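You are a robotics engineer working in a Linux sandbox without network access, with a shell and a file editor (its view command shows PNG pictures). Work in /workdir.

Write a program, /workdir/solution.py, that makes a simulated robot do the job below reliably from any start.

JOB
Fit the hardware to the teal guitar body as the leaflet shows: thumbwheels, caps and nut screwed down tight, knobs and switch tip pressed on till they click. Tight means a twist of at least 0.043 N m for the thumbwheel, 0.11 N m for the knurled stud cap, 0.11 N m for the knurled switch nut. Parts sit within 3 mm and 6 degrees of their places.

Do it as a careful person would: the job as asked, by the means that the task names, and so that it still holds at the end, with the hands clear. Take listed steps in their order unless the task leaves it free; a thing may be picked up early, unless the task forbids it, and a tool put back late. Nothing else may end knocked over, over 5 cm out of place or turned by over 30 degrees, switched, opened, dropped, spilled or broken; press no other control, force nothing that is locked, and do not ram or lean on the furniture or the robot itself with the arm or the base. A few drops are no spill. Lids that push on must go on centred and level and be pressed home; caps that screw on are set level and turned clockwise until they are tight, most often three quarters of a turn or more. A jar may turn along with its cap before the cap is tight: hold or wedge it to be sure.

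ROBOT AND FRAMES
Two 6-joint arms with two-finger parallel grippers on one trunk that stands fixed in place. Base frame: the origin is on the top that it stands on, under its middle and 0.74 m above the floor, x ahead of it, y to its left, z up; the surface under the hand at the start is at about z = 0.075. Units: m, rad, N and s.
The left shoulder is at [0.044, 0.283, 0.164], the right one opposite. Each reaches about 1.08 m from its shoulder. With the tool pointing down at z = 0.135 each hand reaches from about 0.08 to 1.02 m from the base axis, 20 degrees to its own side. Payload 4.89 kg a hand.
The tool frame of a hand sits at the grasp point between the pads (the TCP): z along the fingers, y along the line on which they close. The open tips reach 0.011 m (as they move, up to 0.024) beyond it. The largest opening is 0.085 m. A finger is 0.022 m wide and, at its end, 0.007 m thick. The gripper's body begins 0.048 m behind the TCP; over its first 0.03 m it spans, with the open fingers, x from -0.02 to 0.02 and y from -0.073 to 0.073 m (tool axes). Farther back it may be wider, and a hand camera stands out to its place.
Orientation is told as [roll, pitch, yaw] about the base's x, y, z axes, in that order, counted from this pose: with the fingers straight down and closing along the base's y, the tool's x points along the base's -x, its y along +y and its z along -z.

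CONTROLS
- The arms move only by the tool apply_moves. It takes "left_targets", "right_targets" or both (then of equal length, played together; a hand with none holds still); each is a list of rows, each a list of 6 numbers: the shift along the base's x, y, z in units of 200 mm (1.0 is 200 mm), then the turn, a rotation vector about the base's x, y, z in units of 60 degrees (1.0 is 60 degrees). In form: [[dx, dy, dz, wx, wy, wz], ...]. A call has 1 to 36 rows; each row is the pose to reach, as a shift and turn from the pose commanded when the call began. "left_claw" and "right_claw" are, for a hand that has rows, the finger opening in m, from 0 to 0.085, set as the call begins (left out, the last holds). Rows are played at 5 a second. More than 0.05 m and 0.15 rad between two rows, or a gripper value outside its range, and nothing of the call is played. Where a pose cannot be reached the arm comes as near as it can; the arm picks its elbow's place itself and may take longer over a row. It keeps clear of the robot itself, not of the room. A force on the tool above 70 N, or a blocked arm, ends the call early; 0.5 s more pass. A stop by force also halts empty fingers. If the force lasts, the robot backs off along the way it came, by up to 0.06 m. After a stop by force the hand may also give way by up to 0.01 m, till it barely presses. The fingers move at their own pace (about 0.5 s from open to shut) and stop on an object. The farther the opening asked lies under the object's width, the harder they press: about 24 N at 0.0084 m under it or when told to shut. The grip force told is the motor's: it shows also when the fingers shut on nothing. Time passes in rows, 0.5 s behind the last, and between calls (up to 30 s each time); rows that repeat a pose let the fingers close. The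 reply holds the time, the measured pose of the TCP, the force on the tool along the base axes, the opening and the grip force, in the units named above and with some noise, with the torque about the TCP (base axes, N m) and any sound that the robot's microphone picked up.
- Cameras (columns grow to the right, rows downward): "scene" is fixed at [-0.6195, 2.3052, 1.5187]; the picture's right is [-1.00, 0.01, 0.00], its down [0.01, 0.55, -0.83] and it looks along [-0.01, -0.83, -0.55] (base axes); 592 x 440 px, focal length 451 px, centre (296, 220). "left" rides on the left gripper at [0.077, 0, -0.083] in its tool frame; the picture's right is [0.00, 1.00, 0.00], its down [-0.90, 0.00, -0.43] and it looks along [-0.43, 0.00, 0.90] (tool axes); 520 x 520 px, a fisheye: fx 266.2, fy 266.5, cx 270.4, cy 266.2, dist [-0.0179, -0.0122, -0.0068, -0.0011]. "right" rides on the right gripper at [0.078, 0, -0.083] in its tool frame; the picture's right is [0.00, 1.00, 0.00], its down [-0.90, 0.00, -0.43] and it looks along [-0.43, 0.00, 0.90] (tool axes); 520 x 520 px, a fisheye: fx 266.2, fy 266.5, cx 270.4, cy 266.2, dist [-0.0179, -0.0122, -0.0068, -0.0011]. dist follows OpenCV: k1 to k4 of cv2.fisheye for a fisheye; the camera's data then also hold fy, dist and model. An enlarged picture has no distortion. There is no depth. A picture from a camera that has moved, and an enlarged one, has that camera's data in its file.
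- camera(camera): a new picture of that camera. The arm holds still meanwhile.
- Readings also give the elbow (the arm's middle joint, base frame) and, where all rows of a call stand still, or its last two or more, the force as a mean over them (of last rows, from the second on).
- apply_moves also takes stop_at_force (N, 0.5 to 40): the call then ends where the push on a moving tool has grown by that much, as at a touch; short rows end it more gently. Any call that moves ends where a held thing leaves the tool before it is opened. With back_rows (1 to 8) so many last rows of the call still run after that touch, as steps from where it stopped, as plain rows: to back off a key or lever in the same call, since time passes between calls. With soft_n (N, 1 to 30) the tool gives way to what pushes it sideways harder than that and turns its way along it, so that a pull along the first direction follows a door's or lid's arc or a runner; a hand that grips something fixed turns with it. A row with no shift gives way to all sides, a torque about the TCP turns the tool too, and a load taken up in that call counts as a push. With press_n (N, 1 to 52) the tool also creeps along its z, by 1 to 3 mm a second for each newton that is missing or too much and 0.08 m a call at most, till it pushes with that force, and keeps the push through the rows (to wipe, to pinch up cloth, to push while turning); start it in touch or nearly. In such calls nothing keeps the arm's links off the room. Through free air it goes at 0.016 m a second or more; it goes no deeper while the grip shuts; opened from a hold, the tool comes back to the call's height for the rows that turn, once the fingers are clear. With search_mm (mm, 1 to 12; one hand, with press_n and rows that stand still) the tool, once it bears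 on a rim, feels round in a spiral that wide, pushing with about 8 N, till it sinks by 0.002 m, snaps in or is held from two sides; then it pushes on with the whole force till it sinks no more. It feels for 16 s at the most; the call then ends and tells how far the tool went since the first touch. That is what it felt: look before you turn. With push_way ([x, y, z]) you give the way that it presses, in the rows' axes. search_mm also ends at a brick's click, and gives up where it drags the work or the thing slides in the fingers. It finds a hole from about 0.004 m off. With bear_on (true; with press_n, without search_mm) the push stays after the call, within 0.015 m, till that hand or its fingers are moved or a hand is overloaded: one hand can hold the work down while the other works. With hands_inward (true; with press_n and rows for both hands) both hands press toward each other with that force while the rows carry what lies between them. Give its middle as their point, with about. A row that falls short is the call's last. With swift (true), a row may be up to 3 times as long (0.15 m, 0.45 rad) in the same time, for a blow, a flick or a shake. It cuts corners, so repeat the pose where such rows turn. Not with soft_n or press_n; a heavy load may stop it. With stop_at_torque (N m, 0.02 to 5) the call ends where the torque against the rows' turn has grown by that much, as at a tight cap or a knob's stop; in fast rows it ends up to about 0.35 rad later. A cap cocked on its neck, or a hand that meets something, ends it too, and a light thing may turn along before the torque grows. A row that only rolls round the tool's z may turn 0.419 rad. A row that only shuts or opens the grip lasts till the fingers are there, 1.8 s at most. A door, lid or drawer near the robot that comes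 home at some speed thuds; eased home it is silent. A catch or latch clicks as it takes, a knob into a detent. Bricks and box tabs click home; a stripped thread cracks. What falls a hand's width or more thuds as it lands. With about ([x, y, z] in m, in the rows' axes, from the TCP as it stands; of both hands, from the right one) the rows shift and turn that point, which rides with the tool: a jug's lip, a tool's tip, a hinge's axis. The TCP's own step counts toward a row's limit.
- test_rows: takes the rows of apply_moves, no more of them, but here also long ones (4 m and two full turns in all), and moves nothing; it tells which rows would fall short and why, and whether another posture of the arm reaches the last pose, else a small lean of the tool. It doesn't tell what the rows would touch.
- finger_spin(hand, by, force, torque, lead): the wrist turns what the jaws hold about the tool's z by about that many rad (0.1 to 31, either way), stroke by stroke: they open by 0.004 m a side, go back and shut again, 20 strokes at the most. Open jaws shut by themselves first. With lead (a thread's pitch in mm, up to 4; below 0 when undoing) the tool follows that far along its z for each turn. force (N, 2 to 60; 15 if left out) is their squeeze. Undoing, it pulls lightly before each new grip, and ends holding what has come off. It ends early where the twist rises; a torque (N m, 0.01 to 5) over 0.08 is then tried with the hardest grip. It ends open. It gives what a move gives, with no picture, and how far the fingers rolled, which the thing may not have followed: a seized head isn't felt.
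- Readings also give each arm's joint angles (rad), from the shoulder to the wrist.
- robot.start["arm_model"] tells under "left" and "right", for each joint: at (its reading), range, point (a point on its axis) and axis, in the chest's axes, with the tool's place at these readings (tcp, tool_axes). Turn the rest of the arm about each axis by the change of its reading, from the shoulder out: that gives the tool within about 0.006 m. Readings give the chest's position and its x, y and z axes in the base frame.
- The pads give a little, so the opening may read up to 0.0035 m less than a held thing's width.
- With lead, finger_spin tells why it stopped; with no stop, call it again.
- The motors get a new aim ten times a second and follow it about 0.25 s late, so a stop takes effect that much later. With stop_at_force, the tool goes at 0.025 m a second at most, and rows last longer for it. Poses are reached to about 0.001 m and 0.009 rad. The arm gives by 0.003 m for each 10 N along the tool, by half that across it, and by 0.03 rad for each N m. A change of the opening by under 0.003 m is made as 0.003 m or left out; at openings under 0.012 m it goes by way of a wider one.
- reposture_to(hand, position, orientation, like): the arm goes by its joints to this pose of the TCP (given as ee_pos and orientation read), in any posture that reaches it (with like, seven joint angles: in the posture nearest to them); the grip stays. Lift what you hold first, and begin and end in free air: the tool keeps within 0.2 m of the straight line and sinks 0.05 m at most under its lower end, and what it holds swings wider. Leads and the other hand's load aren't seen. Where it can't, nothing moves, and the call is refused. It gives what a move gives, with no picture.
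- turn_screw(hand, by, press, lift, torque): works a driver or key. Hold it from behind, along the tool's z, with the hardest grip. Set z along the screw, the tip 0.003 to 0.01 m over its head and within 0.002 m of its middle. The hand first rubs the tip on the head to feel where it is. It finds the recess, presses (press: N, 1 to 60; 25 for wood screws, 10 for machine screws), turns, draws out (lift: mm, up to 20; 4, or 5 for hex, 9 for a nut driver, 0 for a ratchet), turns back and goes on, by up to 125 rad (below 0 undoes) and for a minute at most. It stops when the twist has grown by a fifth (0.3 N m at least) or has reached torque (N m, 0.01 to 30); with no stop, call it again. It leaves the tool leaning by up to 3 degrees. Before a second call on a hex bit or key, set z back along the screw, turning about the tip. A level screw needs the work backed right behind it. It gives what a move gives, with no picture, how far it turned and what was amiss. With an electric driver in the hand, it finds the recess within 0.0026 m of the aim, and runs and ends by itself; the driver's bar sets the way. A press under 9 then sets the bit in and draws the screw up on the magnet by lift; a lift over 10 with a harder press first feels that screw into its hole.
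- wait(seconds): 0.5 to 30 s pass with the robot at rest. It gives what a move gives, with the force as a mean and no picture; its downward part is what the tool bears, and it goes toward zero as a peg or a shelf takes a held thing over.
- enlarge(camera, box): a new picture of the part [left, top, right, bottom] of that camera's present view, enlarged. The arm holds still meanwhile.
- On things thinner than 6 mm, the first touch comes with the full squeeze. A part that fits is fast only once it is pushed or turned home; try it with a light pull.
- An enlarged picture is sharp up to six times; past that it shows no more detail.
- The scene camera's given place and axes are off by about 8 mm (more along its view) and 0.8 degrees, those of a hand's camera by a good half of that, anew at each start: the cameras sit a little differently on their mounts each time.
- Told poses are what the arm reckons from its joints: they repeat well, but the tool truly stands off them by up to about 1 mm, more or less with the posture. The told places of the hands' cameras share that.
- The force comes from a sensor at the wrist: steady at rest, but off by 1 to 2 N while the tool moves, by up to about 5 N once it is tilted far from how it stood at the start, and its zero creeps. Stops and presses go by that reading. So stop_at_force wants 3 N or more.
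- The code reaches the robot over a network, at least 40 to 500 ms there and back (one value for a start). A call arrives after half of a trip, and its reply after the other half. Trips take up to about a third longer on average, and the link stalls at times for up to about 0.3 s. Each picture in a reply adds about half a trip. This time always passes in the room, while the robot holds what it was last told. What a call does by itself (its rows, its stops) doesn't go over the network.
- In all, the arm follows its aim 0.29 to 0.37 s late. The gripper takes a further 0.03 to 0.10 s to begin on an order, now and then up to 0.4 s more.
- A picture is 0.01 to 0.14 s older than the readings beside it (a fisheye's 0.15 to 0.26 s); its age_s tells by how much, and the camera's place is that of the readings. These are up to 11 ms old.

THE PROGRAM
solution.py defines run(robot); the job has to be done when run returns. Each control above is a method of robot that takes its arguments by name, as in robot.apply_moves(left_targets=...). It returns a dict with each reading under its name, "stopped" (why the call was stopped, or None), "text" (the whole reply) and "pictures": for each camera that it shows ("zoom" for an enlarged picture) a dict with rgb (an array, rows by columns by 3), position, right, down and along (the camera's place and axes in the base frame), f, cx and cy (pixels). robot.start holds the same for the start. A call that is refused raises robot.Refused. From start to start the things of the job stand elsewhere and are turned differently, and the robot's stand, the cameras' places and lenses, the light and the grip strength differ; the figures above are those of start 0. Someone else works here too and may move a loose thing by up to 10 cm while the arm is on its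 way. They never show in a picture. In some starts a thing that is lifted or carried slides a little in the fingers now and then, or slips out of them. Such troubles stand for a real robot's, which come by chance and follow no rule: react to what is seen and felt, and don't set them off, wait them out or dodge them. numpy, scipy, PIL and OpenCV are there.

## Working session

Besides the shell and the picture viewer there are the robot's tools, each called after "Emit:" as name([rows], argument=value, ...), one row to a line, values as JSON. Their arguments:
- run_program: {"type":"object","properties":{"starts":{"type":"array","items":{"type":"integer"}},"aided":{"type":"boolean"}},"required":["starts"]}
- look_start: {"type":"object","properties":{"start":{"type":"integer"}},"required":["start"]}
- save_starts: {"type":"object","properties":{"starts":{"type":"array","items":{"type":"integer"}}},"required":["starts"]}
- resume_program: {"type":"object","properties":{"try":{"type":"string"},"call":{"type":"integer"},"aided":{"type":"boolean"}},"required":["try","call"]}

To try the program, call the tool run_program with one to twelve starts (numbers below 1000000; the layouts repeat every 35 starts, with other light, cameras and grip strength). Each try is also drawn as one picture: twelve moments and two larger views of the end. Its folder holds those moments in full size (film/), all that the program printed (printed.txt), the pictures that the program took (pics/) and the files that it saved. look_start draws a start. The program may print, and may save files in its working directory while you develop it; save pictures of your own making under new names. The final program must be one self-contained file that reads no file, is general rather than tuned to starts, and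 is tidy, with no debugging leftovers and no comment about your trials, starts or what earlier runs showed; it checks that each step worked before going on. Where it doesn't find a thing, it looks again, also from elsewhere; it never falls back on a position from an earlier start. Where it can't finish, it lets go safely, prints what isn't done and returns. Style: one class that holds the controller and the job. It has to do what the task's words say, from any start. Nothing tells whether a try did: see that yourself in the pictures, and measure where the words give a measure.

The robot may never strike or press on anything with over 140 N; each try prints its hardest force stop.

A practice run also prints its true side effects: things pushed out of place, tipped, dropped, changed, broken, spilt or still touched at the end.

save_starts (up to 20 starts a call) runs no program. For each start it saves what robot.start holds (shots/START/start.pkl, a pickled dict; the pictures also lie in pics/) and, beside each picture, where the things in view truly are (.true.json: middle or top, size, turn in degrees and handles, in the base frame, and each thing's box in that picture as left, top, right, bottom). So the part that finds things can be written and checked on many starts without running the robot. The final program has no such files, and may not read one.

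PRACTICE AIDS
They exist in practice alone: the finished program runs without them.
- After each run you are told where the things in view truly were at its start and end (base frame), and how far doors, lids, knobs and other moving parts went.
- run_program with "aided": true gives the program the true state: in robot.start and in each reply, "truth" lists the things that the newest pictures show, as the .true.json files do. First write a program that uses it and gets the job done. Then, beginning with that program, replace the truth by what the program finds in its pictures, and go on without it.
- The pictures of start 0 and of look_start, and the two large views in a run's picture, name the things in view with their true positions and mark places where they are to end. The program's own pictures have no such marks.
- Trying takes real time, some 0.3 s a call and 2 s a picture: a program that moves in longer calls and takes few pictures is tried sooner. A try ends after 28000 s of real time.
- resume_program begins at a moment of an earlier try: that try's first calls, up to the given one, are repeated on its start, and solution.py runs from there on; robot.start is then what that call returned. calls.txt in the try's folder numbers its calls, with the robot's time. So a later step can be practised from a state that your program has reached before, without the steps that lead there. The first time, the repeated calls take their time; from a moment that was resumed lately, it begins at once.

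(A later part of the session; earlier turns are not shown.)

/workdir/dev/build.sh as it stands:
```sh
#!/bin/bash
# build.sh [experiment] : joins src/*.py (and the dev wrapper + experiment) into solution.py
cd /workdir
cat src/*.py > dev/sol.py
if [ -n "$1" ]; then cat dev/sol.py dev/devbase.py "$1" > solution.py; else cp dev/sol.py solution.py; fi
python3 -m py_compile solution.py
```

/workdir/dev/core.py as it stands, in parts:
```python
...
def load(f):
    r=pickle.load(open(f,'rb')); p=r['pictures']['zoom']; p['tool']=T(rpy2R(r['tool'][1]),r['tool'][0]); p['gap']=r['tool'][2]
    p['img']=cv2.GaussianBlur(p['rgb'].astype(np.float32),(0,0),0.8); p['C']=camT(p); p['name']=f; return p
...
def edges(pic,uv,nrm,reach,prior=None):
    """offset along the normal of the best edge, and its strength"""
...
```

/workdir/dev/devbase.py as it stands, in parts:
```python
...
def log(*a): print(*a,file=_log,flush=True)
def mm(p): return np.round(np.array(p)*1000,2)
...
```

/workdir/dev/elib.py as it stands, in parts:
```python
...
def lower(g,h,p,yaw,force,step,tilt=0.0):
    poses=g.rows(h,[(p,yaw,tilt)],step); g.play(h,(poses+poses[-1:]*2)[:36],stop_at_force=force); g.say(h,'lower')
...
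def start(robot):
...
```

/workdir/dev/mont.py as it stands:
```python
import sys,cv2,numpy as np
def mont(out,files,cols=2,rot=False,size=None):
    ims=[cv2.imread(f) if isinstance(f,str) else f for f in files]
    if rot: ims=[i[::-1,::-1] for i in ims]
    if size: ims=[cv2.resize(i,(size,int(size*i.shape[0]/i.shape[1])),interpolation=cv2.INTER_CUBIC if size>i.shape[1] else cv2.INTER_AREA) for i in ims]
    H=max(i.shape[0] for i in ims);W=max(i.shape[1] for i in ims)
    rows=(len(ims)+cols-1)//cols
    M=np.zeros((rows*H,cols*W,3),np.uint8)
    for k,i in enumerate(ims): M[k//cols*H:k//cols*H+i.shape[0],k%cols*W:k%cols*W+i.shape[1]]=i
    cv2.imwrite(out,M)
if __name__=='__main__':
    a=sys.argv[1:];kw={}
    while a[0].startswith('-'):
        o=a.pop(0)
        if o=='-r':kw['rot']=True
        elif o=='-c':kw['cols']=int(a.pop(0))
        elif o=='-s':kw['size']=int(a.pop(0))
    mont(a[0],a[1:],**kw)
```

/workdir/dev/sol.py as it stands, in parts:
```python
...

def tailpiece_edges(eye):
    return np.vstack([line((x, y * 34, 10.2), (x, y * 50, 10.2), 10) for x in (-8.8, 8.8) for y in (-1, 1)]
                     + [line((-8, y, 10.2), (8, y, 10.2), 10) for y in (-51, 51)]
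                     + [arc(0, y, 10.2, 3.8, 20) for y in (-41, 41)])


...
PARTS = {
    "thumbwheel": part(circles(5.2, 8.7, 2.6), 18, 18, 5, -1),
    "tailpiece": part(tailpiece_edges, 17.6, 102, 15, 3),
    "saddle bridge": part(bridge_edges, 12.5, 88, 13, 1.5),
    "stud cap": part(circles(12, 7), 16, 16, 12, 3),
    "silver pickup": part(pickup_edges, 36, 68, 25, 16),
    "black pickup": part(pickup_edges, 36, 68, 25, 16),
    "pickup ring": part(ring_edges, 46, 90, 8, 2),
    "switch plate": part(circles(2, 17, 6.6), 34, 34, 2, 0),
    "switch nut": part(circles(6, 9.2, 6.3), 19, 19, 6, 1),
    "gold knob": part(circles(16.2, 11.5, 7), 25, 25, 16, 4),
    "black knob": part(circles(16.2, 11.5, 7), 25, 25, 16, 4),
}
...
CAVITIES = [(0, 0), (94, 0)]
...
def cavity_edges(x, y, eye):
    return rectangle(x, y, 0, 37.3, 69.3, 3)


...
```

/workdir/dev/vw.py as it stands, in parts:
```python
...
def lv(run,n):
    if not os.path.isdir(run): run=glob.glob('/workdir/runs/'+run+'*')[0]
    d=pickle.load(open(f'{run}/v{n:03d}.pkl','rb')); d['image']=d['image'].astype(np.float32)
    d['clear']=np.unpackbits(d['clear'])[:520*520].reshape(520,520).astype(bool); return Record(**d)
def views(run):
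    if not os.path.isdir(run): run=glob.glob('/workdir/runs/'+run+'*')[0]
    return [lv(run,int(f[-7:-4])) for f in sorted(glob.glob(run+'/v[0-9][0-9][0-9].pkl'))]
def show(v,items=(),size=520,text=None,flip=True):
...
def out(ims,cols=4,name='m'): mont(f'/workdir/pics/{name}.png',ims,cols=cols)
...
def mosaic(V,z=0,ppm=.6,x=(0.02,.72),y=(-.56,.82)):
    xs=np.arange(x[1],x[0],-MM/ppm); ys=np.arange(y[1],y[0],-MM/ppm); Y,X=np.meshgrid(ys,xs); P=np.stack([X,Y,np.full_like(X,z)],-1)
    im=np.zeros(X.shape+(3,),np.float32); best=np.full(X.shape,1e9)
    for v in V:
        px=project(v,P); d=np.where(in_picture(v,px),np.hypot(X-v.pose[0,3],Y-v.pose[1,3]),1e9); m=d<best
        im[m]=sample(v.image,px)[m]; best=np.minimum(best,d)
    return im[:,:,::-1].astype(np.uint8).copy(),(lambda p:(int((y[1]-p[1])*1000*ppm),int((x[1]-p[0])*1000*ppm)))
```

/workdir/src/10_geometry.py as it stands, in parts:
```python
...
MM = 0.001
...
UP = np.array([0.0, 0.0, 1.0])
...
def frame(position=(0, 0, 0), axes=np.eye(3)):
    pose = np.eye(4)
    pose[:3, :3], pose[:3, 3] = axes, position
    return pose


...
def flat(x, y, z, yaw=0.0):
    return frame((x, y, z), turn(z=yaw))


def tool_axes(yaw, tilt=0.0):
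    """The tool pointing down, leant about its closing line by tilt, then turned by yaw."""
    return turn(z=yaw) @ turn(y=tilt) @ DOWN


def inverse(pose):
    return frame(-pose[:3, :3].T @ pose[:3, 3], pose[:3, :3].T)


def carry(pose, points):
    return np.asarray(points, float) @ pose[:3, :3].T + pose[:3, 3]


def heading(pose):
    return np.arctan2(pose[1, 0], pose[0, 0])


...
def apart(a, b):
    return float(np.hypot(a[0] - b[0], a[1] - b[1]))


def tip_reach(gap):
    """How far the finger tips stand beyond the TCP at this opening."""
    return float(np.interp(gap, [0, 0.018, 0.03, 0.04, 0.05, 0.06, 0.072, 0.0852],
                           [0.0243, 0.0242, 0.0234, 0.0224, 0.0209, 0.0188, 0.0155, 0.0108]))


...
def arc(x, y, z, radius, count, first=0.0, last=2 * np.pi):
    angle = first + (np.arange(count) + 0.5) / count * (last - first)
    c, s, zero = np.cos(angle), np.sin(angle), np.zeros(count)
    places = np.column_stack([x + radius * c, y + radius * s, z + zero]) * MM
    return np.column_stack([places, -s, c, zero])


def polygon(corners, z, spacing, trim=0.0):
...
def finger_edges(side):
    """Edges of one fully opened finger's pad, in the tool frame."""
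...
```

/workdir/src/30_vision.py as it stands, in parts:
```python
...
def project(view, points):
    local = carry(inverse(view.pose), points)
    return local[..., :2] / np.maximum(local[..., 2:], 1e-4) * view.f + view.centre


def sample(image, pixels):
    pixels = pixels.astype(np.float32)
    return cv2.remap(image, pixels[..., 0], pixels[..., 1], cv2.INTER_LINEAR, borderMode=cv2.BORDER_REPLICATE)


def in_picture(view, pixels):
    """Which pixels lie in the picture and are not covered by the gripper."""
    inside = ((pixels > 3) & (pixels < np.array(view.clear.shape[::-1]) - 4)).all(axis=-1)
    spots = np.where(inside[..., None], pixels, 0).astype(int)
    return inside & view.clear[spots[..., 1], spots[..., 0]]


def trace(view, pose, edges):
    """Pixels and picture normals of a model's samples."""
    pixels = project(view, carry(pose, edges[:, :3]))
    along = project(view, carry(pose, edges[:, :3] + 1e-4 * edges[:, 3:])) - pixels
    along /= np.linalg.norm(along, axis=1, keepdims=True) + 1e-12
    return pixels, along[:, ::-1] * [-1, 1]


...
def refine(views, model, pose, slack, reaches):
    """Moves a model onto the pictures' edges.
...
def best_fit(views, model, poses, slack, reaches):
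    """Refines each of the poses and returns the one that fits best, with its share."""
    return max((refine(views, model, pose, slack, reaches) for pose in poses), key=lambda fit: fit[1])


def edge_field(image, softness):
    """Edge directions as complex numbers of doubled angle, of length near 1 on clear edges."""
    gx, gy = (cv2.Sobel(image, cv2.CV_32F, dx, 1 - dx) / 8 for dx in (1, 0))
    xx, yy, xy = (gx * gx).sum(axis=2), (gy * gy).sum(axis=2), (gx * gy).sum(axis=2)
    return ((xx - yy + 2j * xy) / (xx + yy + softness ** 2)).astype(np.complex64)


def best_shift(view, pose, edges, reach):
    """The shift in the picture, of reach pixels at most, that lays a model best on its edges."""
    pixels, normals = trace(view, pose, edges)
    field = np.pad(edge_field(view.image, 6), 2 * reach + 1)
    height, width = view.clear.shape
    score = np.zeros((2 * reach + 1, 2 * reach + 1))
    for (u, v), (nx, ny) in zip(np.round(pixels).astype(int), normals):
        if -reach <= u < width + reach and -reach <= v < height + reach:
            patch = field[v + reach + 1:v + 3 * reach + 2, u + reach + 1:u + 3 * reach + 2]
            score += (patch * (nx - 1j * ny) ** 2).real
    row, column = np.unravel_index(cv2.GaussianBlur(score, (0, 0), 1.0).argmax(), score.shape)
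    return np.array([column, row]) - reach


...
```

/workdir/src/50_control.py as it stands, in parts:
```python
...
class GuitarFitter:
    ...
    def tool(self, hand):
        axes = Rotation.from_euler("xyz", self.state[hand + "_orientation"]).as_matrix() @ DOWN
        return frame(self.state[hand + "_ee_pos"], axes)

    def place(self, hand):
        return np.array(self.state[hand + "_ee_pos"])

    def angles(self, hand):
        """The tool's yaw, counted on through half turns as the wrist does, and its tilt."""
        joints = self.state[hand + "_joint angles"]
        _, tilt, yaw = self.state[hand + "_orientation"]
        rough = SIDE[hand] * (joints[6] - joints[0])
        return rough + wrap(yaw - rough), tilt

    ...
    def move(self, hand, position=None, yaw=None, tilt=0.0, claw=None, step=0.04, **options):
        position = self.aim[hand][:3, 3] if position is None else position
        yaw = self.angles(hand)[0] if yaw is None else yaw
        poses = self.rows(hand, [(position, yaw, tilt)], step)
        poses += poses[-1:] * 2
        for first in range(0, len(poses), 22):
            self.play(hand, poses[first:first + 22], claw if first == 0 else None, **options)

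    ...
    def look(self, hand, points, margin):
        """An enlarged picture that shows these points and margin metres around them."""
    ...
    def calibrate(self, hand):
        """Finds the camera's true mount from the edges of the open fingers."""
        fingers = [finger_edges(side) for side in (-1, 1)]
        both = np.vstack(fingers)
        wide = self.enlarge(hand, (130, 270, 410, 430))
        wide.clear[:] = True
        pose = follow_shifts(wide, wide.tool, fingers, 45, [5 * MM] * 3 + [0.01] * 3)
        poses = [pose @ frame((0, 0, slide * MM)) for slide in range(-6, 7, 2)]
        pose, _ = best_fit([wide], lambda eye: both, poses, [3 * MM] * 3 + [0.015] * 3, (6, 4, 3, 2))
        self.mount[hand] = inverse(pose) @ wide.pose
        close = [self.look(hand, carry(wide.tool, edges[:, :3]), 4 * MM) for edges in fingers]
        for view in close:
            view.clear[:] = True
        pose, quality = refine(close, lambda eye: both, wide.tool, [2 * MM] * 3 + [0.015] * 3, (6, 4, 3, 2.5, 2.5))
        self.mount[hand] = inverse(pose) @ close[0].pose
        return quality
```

View /workdir/pics/m.png

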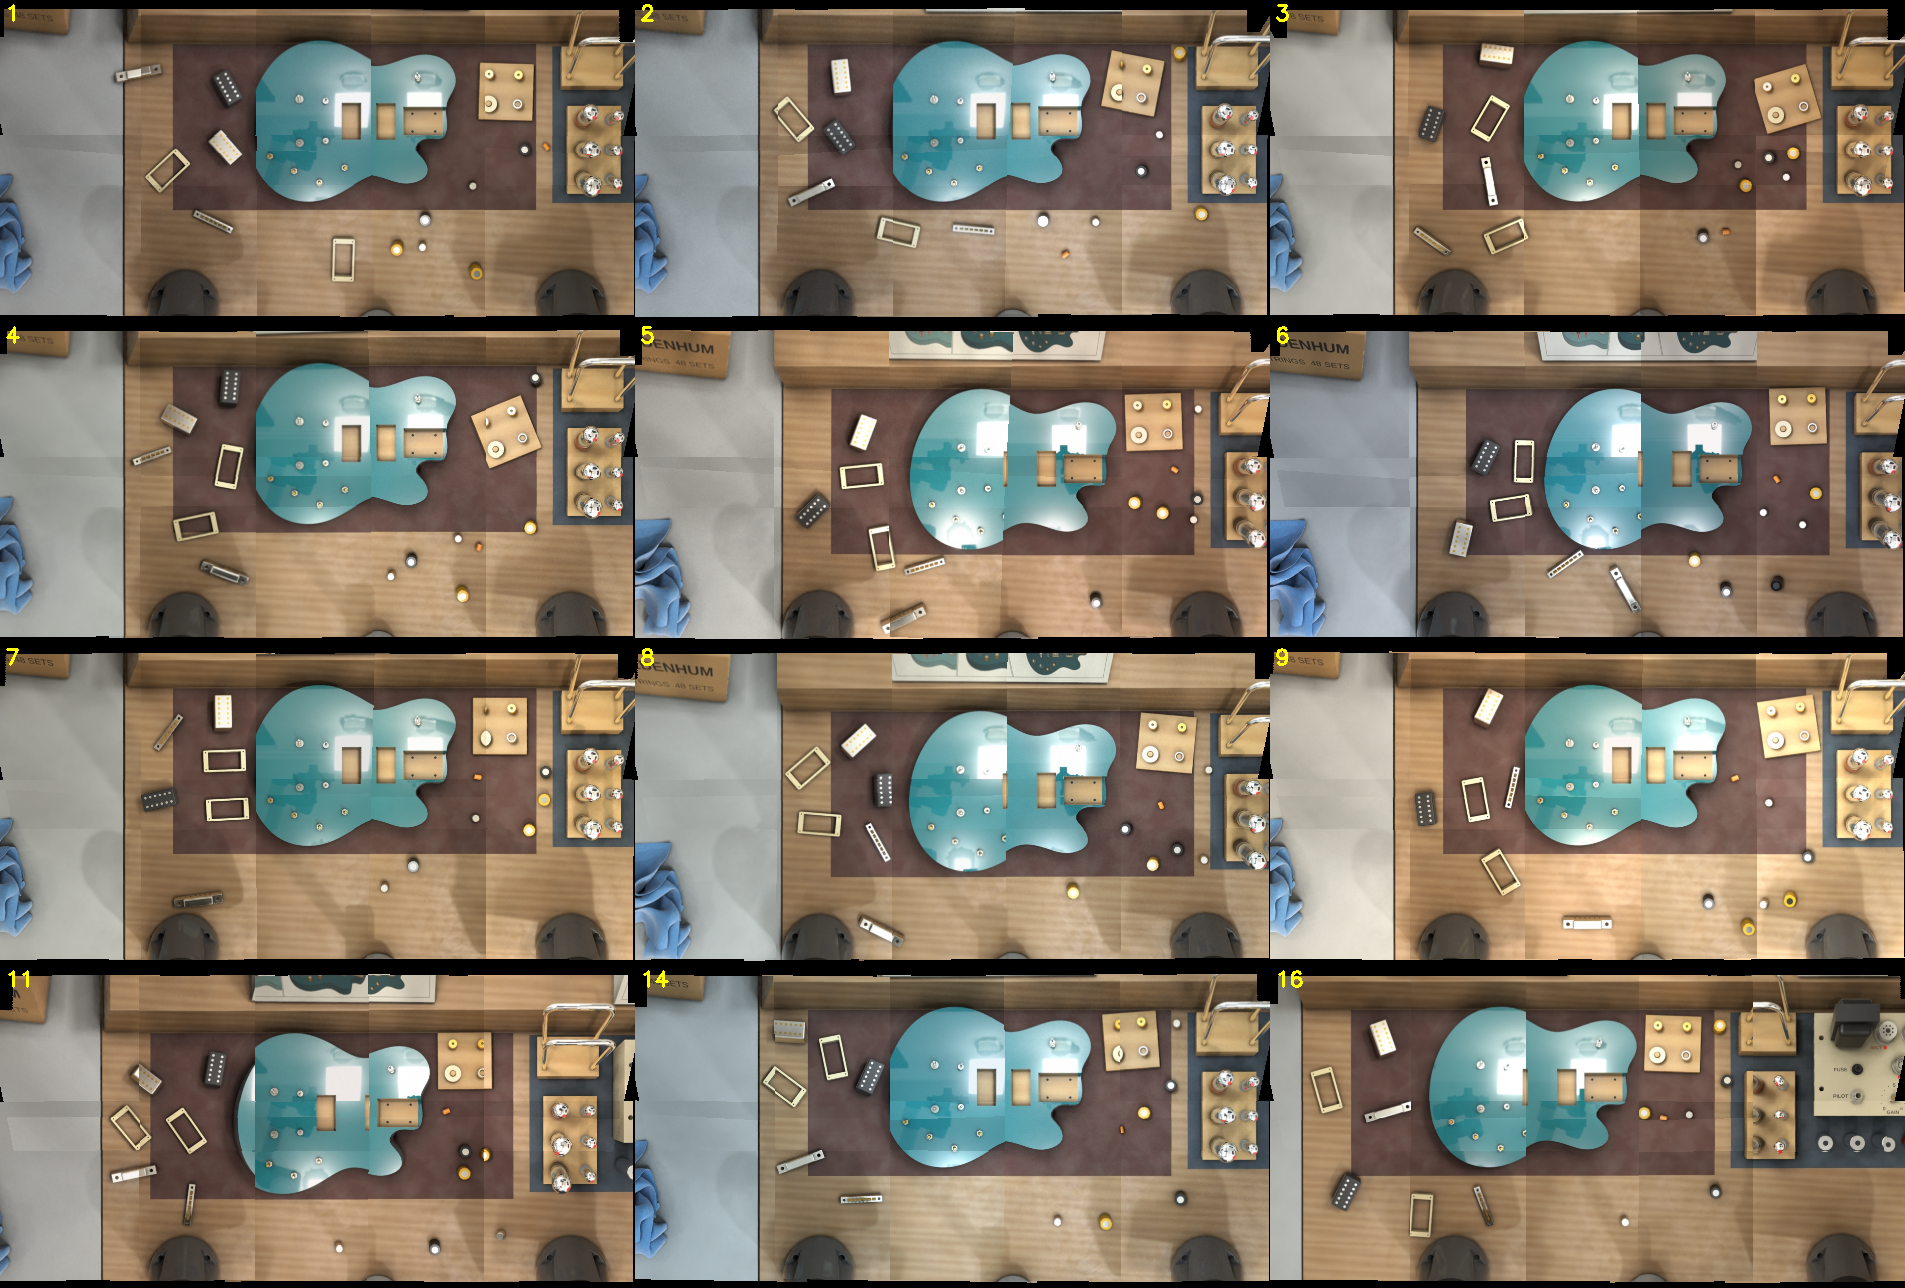

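View /workdir/pics/m2.png

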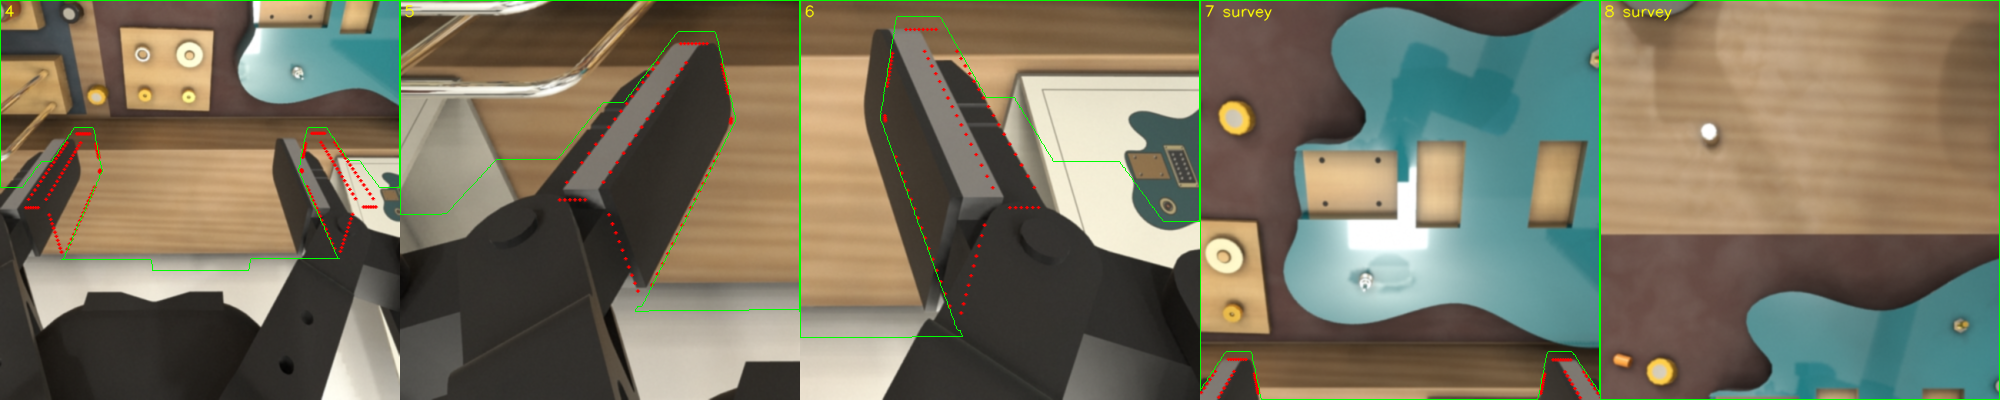

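```bash
cd /workdir
python3 - <<'E'
p='src/30_vision.py'; s=open(p).read()
s=s[:s.index('def best_shift')]
s+='''def shifted_onto_edges(view, pose, edges, reach):
    """The pose, shifted across the picture by reach pixels at most, that lays a model best on edges."""
    pixels, normals = trace(view, pose, edges)
    field = np.pad(edge_field(view.image, 6), 2 * reach + 1)
    height, width = view.clear.shape
    score = np.zeros((2 * reach + 1, 2 * reach + 1))
    for (u, v), (nx, ny) in zip(np.round(pixels).astype(int), normals):
        if -reach <= u < width + reach and -reach <= v < height + reach:
            patch = field[v + reach + 1:v + 3 * reach + 2, u + reach + 1:u + 3 * reach + 2]
            score += (patch * (nx - 1j * ny) ** 2).real
    row, column = np.unravel_index(cv2.GaussianBlur(score, (0, 0), 1.0).argmax(), score.shape)
    depth = carry(inverse(view.pose) @ pose, edges[:, :3])[:, 2].mean()
    return frame(view.pose[:3, :2] @ (np.array([column, row]) - reach) * depth / view.f) @ pose


def top_view(view, level, low, high, cell):
    """The picture as a map of a level plane, rows along y, with where it shows the plane."""
    x, y = np.meshgrid(np.arange(low[0], high[0], cell), np.arange(low[1], high[1], cell))
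    points = np.dstack([x, y, np.full_like(x, level)])
    pixels = project(view, points)
    shrink = cell * view.f / np.linalg.norm(points.mean(axis=(0, 1)) - view.pose[:3, 3])
    image = cv2.GaussianBlur(view.image, (0, 0), shrink / 2.5) if shrink > 2 else view.image
    return sample(image, pixels), in_picture(view, pixels)


def footprint(view, level):
    """The corners, low and high, of the part of a level plane that a view shows."""
    corners = np.array([(u, v) for u in (0, view.clear.shape[1]) for v in (0, view.clear.shape[0])])
    rays = np.column_stack([(corners - view.centre) / view.f, np.ones(4)]) @ view.pose[:3, :3].T
    spots = view.pose[:2, 3] + rays[:, :2] * (view.pose[2, 3] - level) / np.maximum(-rays[:, 2:], 0.7)
    return spots.min(axis=0), spots.max(axis=0)


def matches(view, edges, ground, yaws, cell, count, area=None):
    """The best places for a flat model that stands on the ground level, as (score, pose)."""
    level = ground + edges[:, 2].mean()
    low, high = area or footprint(view, level)
    image, shown = top_view(view, level, low, high, cell)
    field = edge_field(image, 5) * (cv2.erode(shown.astype(np.uint8), np.ones((3, 3))) > 0)
    field = cv2.GaussianBlur(field.view(np.float32).reshape(*shown.shape, 2), (0, 0), 0.7).view(np.complex64)[..., 0]
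    radius = int(np.abs(edges[:, :2]).max() / cell) + 2
    size = [fft.next_fast_len(length + radius) for length in shown.shape]
    spectrum = fft.fft2(field, size)
    best, best_yaw = np.full(shown.shape, -1.0), np.zeros(shown.shape)
    for yaw in yaws:
        spots = (edges[:, 0] + 1j * edges[:, 1]) * np.exp(1j * yaw) / cell
        stencil = np.zeros(size, np.complex64)
        np.add.at(stencil, (np.round(spots.imag).astype(int), np.round(spots.real).astype(int)),
                  -((edges[:, 3] + 1j * edges[:, 4]) * np.exp(1j * yaw)) ** 2 / len(edges))
        score = fft.ifft2(spectrum * fft.fft2(stencil).conj()).real[:shown.shape[0], :shown.shape[1]]
        best_yaw[score > best] = yaw
        best = np.maximum(best, score)
    found = []
    for _ in range(count):
        row, column = np.unravel_index(best.argmax(), best.shape)
        found.append((best[row, column], flat(low[0] + column * cell, low[1] + row * cell, ground,
                                              best_yaw[row, column])))
        cv2.circle(best, (int(column), int(row)), int(12 * MM / cell), -1, -1)
    return found


def colour(view, pose, points):
    """The median colour at these points (mm) of a thing."""
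    pixels = project(view, carry(pose, np.array(points, float) * MM))
    return np.median(sample(view.image, pixels[None])[0], axis=0)
'''
open(p,'w').write(s)
p='src/50_control.py'; s=open(p).read()
a=s.index('        pose = follow_shifts'); b=s.index('        self.mount[hand] = inverse(pose) @ wide.pose')
s=s[:a]+'''        poses = [shifted_onto_edges(wide, frame(wide.pose[:3, 2] * depth * MM) @ wide.tool, both, 45)
                 for depth in range(-18, 19, 3)]
        pose, _ = best_fit([wide], lambda eye: both, poses, [3 * MM] * 3 + [0.015] * 3, (8, 6, 4, 3, 2))
'''+s[b:]
open(p,'w').write(s)
E
dev/build.sh; cat > dev/c2.py <<'E'
from vw import *
import time
fingers=[finger_edges(s) for s in (-1,1)]; both=np.vstack(fingers)
for run in sorted(glob.glob('/workdir/runs/012*'))+['/workdir/runs/011_start0']:
    o=''
    for n in (1,4):
        wide=lv(run,n); wide.clear[:]=True; t=time.time()
        poses = [shifted_onto_edges(wide, frame(wide.pose[:3, 2] * depth * MM) @ wide.tool, both, 45) for depth in range(-18, 19, 3)]
        qs=[refine([wide], lambda eye: both, p, [3 * MM] * 3 + [0.015] * 3, (8, 6, 4, 3, 2))[1] for p in poses]
        o+=' '.join('%2d'%min(99,q*100) for q in qs)+' | '
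    print(run[-7:],o,'%.1f'%(time.time()-t))
E
cd dev; python3 c2.py
```

```text
_start1 43 41 58 59 94 93 93 62 52 43 48 38 33 | 28 33 34 39 53 56 76 97 97 63 58 55 38 |  0.4
start11 42 33 36 44 52 54 66 98 98 54 50 48 38 | 44 48 58 46 97 97 96 59 45 38 31 22 20 |  0.4
start14 42 33 44 37 50 54 52 96 96 96 62 55 55 | 45 40 54 58 59 95 95 55 60 51 47 31 31 |  0.4
start16 25 32 32 42 54 52 52 98 98 65 55 38 47 | 29 33 35 29 38 44 48 96 53 96 96 59 45 |  0.4
_start2 57 50 95 95 62 52 52 41 29 29 31 26 34 | 35 33 36 47 30 34 43 56 48 95 95 95 59 |  0.4
_start3 40 41 33 32 38 47 42 50 48 98 98 48 47 | 43 27 31 36 50 51 46 97 97 97 51 51 44 |  0.4
_start4 51 40 38 38 54 54 96 96 96 54 50 45 36 | 45 43 43 59 58 97 97 97 61 56 51 50 40 |  0.4
_start5 56 56 78 95 95 66 51 47 44 27 31 31 24 | 39 41 31 36 46 47 49 96 96 96 40 47 30 |  0.4
_start6 45 41 42 53 41 43 98 98 62 55 42 42 42 | 47 32 40 57 48 98 98 98 40 45 43 24 27 |  0.4
_start7 34 44 58 58 70 97 97 97 50 49 30 27 29 | 36 53 42 45 57 56 95 95 95 51 56 56 40 |  0.5
_start8 36 36 50 59 76 88 88 73 45 47 43 44 27 | 41 41 32 41 56 55 98 98 98 63 59 52 41 |  0.4
_start9 46 54 58 78 99 99 54 59 51 49 43 28 34 | 41 43 26 47 55 56 96 96 96 61 53 47 46 |  0.5
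_start0 37 46 46 56 53 96 96 96 51 51 37 28 24 | 34 37 29 38 55 55 70 95 95 30 45 43 42 |  0.4
```

```bash
cd /workdir/dev; cat > d1.py <<'E'
from vw import *
import time
NAME={'knurled stud cap':'stud cap','round switch plate':'switch plate','knurled switch nut':'switch nut','gold control knob':'gold knob','black control knob':'black knob'}
K=['tailpiece','saddle bridge','silver pickup','pickup ring','gold knob','stud cap','switch plate','switch nut','thumbwheel']
same={'black pickup':'silver pickup','black knob':'gold knob'}
for s in map(int,sys.argv[1:]):
    run=f'/workdir/runs/012_start{s}'; V=views(run)[6:]; T=pickle.load(open(run+'/all.pkl','rb')); t0=time.time(); R={}
    for k in K:
        P=PARTS[k]; e=P.edges(None); g=.0174 if k in('switch plate','switch nut','thumbwheel') else 0
        C=[]
        for v in V:
            for sc,pose in matches(v,e,g,[0] if P.round else np.arange(45)*np.pi/45,(.7 if P.round else 1)*MM,8 if P.round else 3): C.append((sc,pose,v.n))
        R[k]=C
    pickle.dump(R,open(run+'/cand.pkl','wb')); print(s,time.time()-t0)
E
(python3 d1.py 1 2 3 4 5 6 & python3 d1.py 7 8 9 11 14 16; wait); cat > d2.py <<'E'
from vw import *
NAME={'knurled stud cap':'stud cap','round switch plate':'switch plate','knurled switch nut':'switch nut','gold control knob':'gold knob','black control knob':'gold knob','black pickup':'silver pickup'}
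for s in (1,2,3,4,5,6,7,8,9,11,14,16):
    run=f'/workdir/runs/012_start{s}'; T=pickle.load(open(run+'/all.pkl','rb')); R=pickle.load(open(run+'/cand.pkl','rb')); o=''
    for k,C in R.items():
        tt=[t['centre'] for t in T if NAME.get(t['name'],t['name'])==k]
        true=[max([c[0] for c in C if apart(c[1][:2,3],t)<.004],default=0) for t in tt]
        oth=[t['centre'] for t in T]
        false=sorted([c[0] for c in C if all(apart(c[1][:2,3],t)>.015 for t in oth) and -.43<c[1][1,3]-(.19 if s==16 else .07 if s==11 else 0)<.6 and c[1][0,3]<.63],reverse=True)[:1]
        o+='%s %s/%s  '%(k.split()[-1][:4],','.join('%d'%(x*100) for x in true),','.join('%d'%(x*100) for x in false))
    print(s,o)
E
python3 d2.py
```

```text
1 11.69986605644226
2 11.678364276885986
3 12.239469766616821
4 12.472799301147461
5 10.010993480682373
6 10.957900762557983
7 11.533879518508911
8 11.326766014099121
9 12.300089597702026
11 12.401035785675049
14 10.318844318389893
16 11.457164287567139
1 tail 83/51  brid 78/46  pick 78,77/52  ring 88,89/49  knob 90,94,93/84  cap 96,97/97  plat 95/56  nut 96/74  thum 94,93/75  
2 tail 88/50  brid 88/57  pick 75,74/54  ring 82,86/50  knob 92,90,55/91  cap 95,96/97  plat 93/57  nut 94/80  thum 92,92/68  
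3 tail 89/53  brid 80/53  pick 77,65/53  ring 88,90/48  knob 95,95,89/87  cap 97,96/97  plat 94/52  nut 96/83  thum 94,93/78  
4 tail 54/49  brid 85/55  pick 78,73/53  ring 88,89/50  knob 94,89,78/90  cap 95,94/96  plat 94/55  nut 94/77  thum 93,93/74  
5 tail 80/47  brid 90/53  pick 70,70/49  ring 88,84/50  knob 94,94,82/84  cap 95,97/97  plat 95/58  nut 95/76  thum 93,91/74  
6 tail 84/51  brid 88/52  pick 77,75/53  ring 91,88/48  knob 92,93,85/84  cap 96,97/91  plat 96/53  nut 94/75  thum 93,91/77  
7 tail 55/47  brid 74/54  pick 75,77/52  ring 86,81/49  knob 93,92,91/84  cap 95,96/97  plat 94/63  nut 94/68  thum 92,92/74  
8 tail 76/53  brid 91/59  pick 75,68/52  ring 87,87/51  knob 87,92,90,85/60  cap 95,95/91  plat 95/50  nut 94/76  thum 93,92/75  
9 tail 93/47  brid 84/56  pick 74,76/52  ring 87,87/52  knob 88,87,89,91/61  cap 96,88/86  plat 93/38  nut 94/76  thum 90,88/82  
11 tail 92/49  brid 68/61  pick 80,68/53  ring 81,88/56  knob 94,93,88/82  cap 90,77/98  plat 95/52  nut 94/72  thum 91,93/70  
14 tail 88/46  brid 77/54  pick 71,74/51  ring 85,83/51  knob 93,95,81/87  cap 93,93/97  plat 94/59  nut 94/82  thum 93,92/77  
16 tail 92/45  brid 64/55  pick 77,71/53  ring 82,82/52  knob 93,94,78/85  cap 93,97/97  plat 95/60  nut 94/75  thum 91,91/72  
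```

```bash
cd /workdir/dev; sed -i 's/for depth in range(-18, 19, 3)\]/for depth in range(-18, 19, 2)]/' ../src/50_control.py; cat > d3.py <<'E'
from vw import *
OUT=[(-199,-15),(-185,60),(-150,110),(-110,141),(-60,154),(-10,140),(30,118),(72,106),(120,116),(165,128),(205,118),(229,82),(222,52),(212,27),(128,27),(128,-28),(205,-29),(165,-35),(152,-52),(165,-72),(175,-95),(160,-115),(130,-121),(90,-111),(50,-104),(10,-118),(-30,-143),(-80,-154),(-130,-140),(-170,-100),(-192,-55)]
oe=np.vstack([polygon(OUT,-2,5)]+[cavity_edges(*c,None) for c in CAVITIES])
ims=[]
for s in (1,2,3,4,5,6,7,8,9,11,14,16):
    run=f'/workdir/runs/012_start{s}'; V=views(run)[6:]; T=pickle.load(open(run+'/all.pkl','rb')); R=pickle.load(open(run+'/cand.pkl','rb'))
    C=sorted([(m[0],v.n,m[1]) for v in V for m in matches(v,oe,.042,np.arange(120)*np.pi/60,3*MM,1)],key=lambda c:-c[0])
    body,q=refine([v for v in V if s!=16 or v.hand=='left'],body_edges,C[0][2],[4*MM,4*MM,.5*MM,.003,.003,.03],(8,6,4,3,2))
    prof=0
    for v in V:
        for z in (0,.075):
            im,sh=top_view(v,z,(.3,-.5),(.9,.7),MM); prof=prof+(edge_field(im,5).real*cv2.erode(sh.astype(np.uint8),np.ones((3,3)))).sum(0)
    prof=cv2.GaussianBlur(prof[None],(0,0),1.5)[0]; xs=.3+np.arange(len(prof))*MM; prof[xs<body[0,3]+.14]=0; i=prof.argmax(); p2=prof.copy(); p2[i-8:i+8]=0
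    o='%d %s body %s %.1f q%.2f shelf %.3f (%.0f/%.0f) '%(s,['%.2f'%c[0] for c in C[:4]],(body[:3,3]*1000).round(1),np.degrees(heading(body)),q,xs[i]-body[0,3],prof[i],p2.max())
    im,pix=mosaic(V,ppm=.25); im=im.astype(float); blue=(im[...,0]>1.1*im[...,2]); x0=pix((xs[i],0))[1]; x1=pix((body[0,3]-.15,0))[1]; c0=pix((0,body[1,3]-.3))[0]; fr=blue[x0:x1,c0:].mean(0); j=np.argmax(fr>.5)
    print(o,'kit',-.3-j*.004,fr[j-2:j+4].round(1))
    o=''
    for t in T:
        n=t['name']
        if 'knob' in n or ('pickup' in n and 'ring' not in n):
            k='gold knob' if 'knob' in n else 'silver pickup'
            for sc,pose,vn in R[k]:
                if apart(pose[:2,3],t['centre'])<.004 and sc>.5:
                    v=V[vn-7]
                    if 'knob' in n: a=colour(v,pose,arc(0,0,16,9.5,24)[:,:3]/MM); o+=' %s%s'%(n[0],a.astype(int).tolist())
                    else:
                        a=colour(v,pose,[(x,y,25.3) for x in(-9,9) for y in range(-25,26,10)]); b=colour(v,pose,[(x,y,25) for x in(0,) for y in range(-25,26,5)]); o+=' P%s%s%s'%(n[0],a.astype(int).tolist(),b.astype(int).tolist())
        if n=='switch tip':
            for v in V:
                px=project(v,np.array([t['centre']]))
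                if in_picture(v,px)[0]: o+=' T%s'%colour(v,frame(t['centre']),[(0,0,3),(2,0,3),(0,2,3),(-2,0,3),(0,-2,3)]).astype(int).tolist()
    print('   ',o.replace(', ',','))
    if s in(1,5): 
        for v in V[:1]+V[8:10]: ims.append(show(v,[(body,oe),(body,body_edges,(0,255,255))],size=600))
out(ims,3)
E
python3 d3.py
```

```text
1 ['0.46', '0.38', '0.23', '0.19'] body [450.   66.3  42.2] -90.0 q0.87 shelf 0.176 (1655/1013)  kit -0.45199999999999996 [0.  0.  1.  1.  1.  0.7]
     Pb[232,229,223][75,73,73] Ps[220,180,92][217,212,197] Ps[228,184,84][218,211,198] T[243,154,64] T[233,147,61] g[221,174,67] g[204,156,45] g[236,198,111] g[240,193,87] b[191,188,181]
2 ['0.45', '0.39', '0.21', '0.20'] body [449.7  66.3  41.5] -89.9 q0.87 shelf 0.176 (1609/994)  kit -0.45199999999999996 [0.  0.  1.  1.  1.  0.9]
     Pb[213,216,213][81,83,87] Ps[225,191,111][236,236,227] T[250,185,111] g[235,188,79] g[212,168,57] b[253,253,253]
3 ['0.46', '0.39', '0.21', '0.20'] body [449.8  66.   42.2] -90.0 q0.90 shelf 0.176 (1539/831)  kit -0.3 []
     Pb[177,168,153][63,61,58] Ps[221,175,86][243,230,206] T[255,166,66] T[211,135,72] g[254,211,95] g[198,146,46] g[230,174,61] g[254,204,77] b[75,69,63] b[91,84,77] b[46,43,39]
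4 ['0.47', '0.39', '0.20', '0.20'] body [449.2  66.1  41.6] -89.8 q0.78 shelf 0.177 (1666/1027)  kit -0.45199999999999996 [0. 0. 1. 1. 1. 1.]
     Pb[225,222,209][78,76,73] Ps[166,130,63][162,151,135] T[252,183,98] T[250,169,91] g[254,220,115] g[253,220,81] g[249,203,109] b[79,77,72]
5 ['0.49', '0.39', '0.29', '0.23'] body [400.1  15.8  43.2] -90.2 q0.84 shelf 0.176 (1826/1161)  kit -0.45199999999999996 [0.  0.4 0.9 0.9 0.8 0.6]
     Pb[197,189,175][62,58,57] Ps[252,241,139][254,254,253] T[254,185,111] T[253,183,109] g[254,220,119] g[254,219,124] g[251,198,78] g[253,214,125] b[71,65,62] b[140,133,127]
6 ['0.50', '0.38', '0.28', '0.27'] body [399.6  16.   41.6] -90.0 q0.89 shelf 0.176 (1882/1230)  kit -0.44799999999999995 [0.  0.  0.9 1.  1.  1. ]
     Pb[227,229,230][81,84,87] Ps[169,138,62][178,179,174] T[248,166,83] T[253,169,83] T[235,155,79] g[249,222,165] g[231,182,66] g[231,181,72] b[115,115,119]
7 ['0.46', '0.39', '0.31', '0.21'] body [449.8  65.9  42.2] -90.0 q0.93 shelf 0.176 (1787/1036)  kit -0.45199999999999996 [0.  0.  0.8 0.8 0.8 0.6]
     Pb[166,161,146][57,55,52] Pb[173,166,151][63,61,57] Ps[245,214,111][250,248,237] T[253,201,120] T[253,178,91] g[254,227,110] g[254,219,79] g[254,221,88] b[193,194,185]
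8 ['0.50', '0.39', '0.28', '0.22'] body [399.6  16.4  42.3] -89.8 q0.86 shelf 0.176 (1848/1228)  kit -0.45199999999999996 [0.  0.  0.9 1.  1.  1. ]
     Pb[178,177,166][67,67,66] Pb[168,168,158][63,63,62] Pb[250,252,252][98,99,97] Ps[241,216,126][250,250,242] T[254,190,102] T[254,189,100] g[251,239,189] g[254,246,158] b[92,95,96] b[64,66,65] b[65,68,67]
9 ['0.46', '0.38', '0.28', '0.26'] body [449.5  66.1  42.3] -90.0 q0.90 shelf 0.177 (1933/1127)  kit -0.45199999999999996 [0.  0.  1.  1.  1.  0.7]
     Pb[205,193,172][75,70,64] Pb[213,201,180][80,75,70] Pb[254,253,239][94,89,82] Ps[249,224,114][254,254,248] T[254,225,140] b[161,161,156] b[116,115,109] g[254,254,144] g[254,213,70] g[254,220,53]
11 ['0.40', '0.35', '0.21', '0.21'] body [399.5 115.4  43. ] -89.9 q0.86 shelf 0.177 (2020/1222)  kit -0.44799999999999995 [0.  0.  0.8 1.  0.9 0.9]
     Pb[239,232,224][82,79,76] Ps[146,108,45][153,140,126] Ps[254,253,190][254,254,254] T[244,156,78] T[252,171,87] g[253,208,109] g[218,165,54] g[252,201,86] g[220,167,58] b[134,130,125]
14 ['0.48', '0.39', '0.21', '0.20'] body [450.   66.1  42. ] -90.0 q0.91 shelf 0.176 (1791/1023)  kit -0.45199999999999996 [0.  0.  1.  1.  1.  0.9]
     Pb[247,254,254][96,103,105] Ps[148,123,57][148,151,144] Ps[235,219,122][241,251,251] T[248,179,93] T[254,183,92] T[253,178,89] T[254,185,93] g[249,213,91] g[240,197,79] g[247,221,115] g[253,226,114] g[254,222,85] b[68,70,71]
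16 ['0.61', '0.30', '0.21', '0.19'] body [450.2 266.1  41.8] -90.0 q0.87 shelf 0.176 (1912/1209)  kit -0.45199999999999996 [0.  0.  0.9 1.  0.9 0.7]
     Pb[241,239,232][81,80,78] Ps[245,208,110][254,253,237] T[253,186,98] T[233,180,116] T[252,180,85] g[243,191,75] g[253,208,78] g[253,208,77] g[230,193,87] g[254,226,108] b[67,65,61]
```

View /workdir/pics/m.png

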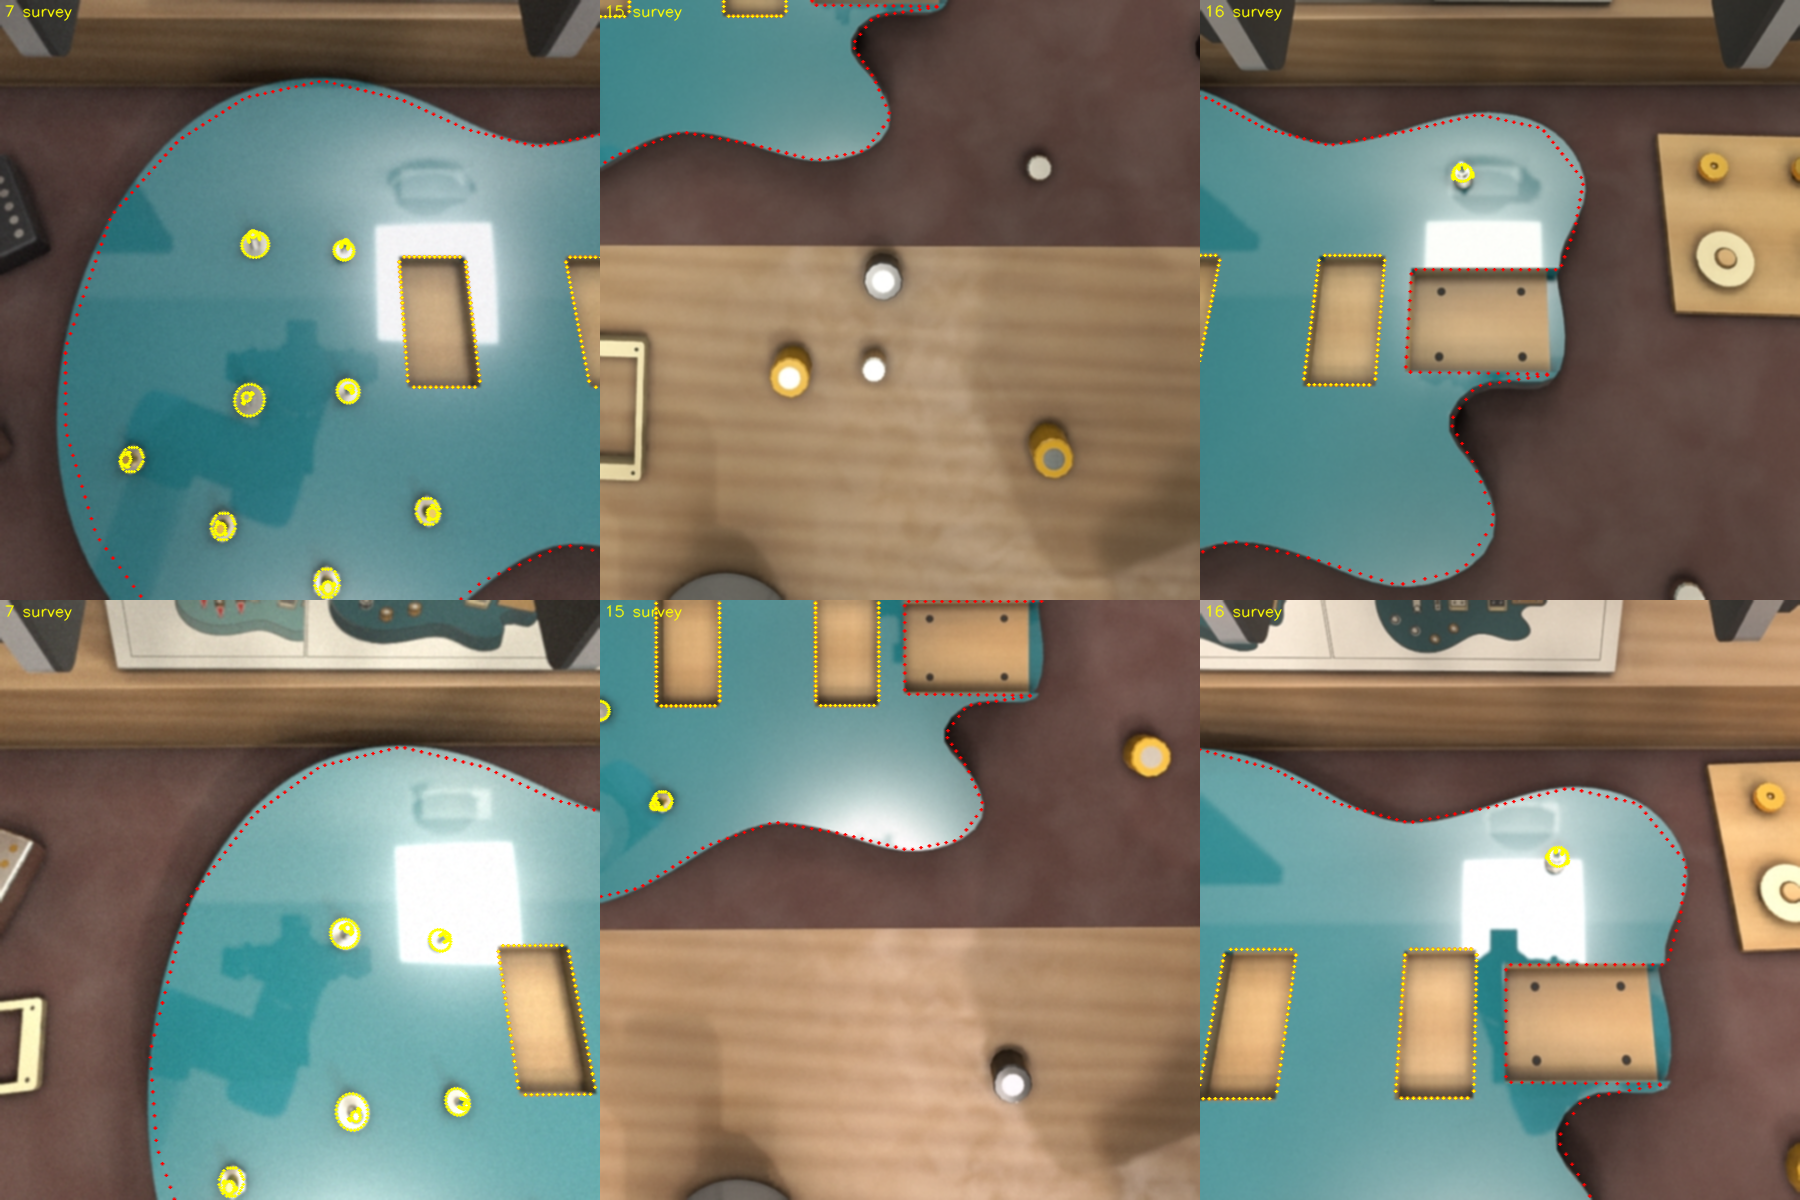

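```bash
cd /workdir
cat > dev/e5.py <<'E'
def run(robot):
    g,body=start(robot); h='right'
    for tilt,gap in ((0,0),(0,.034),(.3,0),(.6,0),(.96,0),(1.1,0),(-.3,0),(-.6,0)):
        yaw=0 if tilt<=0 else 0
        R=tool_axes(1.57 if tilt else 0,tilt); p=np.array([.33,-.36,0]) if 0 else np.array([.29,-.17,0])
        yaw=-1.2 if tilt>0 else 1.57 if tilt<0 else 0; R=tool_axes(yaw,tilt)
        tcp=p-R[:,2]*tip_reach(gap)
        g.move(h,[*g.place(h)[:2],.14],tilt=g.angles(h)[1]); g.move(h,tcp+UP*.12,yaw,tilt,claw=gap); g.move(h,tcp+UP*.018,yaw,tilt)
        lower(g,h,tcp-UP*.004,yaw,4,1*MM,tilt); log('TILT',tilt,gap,'tip centre height',mm(carry(g.tool(h),[0,0,tip_reach(gap)])))
    g.move(h,[*g.place(h)[:2],.14],tilt=g.angles(h)[1])
    for u,v in ((47,0),(0,0),(94,0)):
        c=carry(body,np.array([u,v,0])*MM); g.move(h,[c[0],c[1],.12],0,claw=0); g.move(h,c+UP*.028,0); lower(g,h,c+UP*.002,0,4,1*MM); log('CAV',u,mm(g.place(h)-c)[2]-24.3); g.move(h,c+UP*.06,0)
    g.move(h,[.42,-.10,.2],0,claw=.03)
    g.move('left',[.42,.16,.25],0); g.move('left',[.42,.12,.22],0); g.tag='grip'
    for yaw in (0,1.57):
        g.move(h,[.42,-.10,.14],yaw); pickle.dump(g.tool(h),open('tool%d.pkl'%yaw,'wb')); g.look('left',carry(g.tool(h),[(0,0,.02),(0,0,-.12),(.09,0,-.09)]),.05)
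E
cat dev/elib.py dev/e5.py > /tmp/e.py; sed -i 's/    g.move(.right.,\[0.45,-0.45,0.3\],0); g.move(.left.,\[0.48,0.07,0.17\],0)/    g.move("right",[0.45,-0.45,0.3],0); g.move("left",[0.48,0.07,0.17],0)/' /tmp/e.py; dev/build.sh /tmp/e.py
```

```text
(no output)
```

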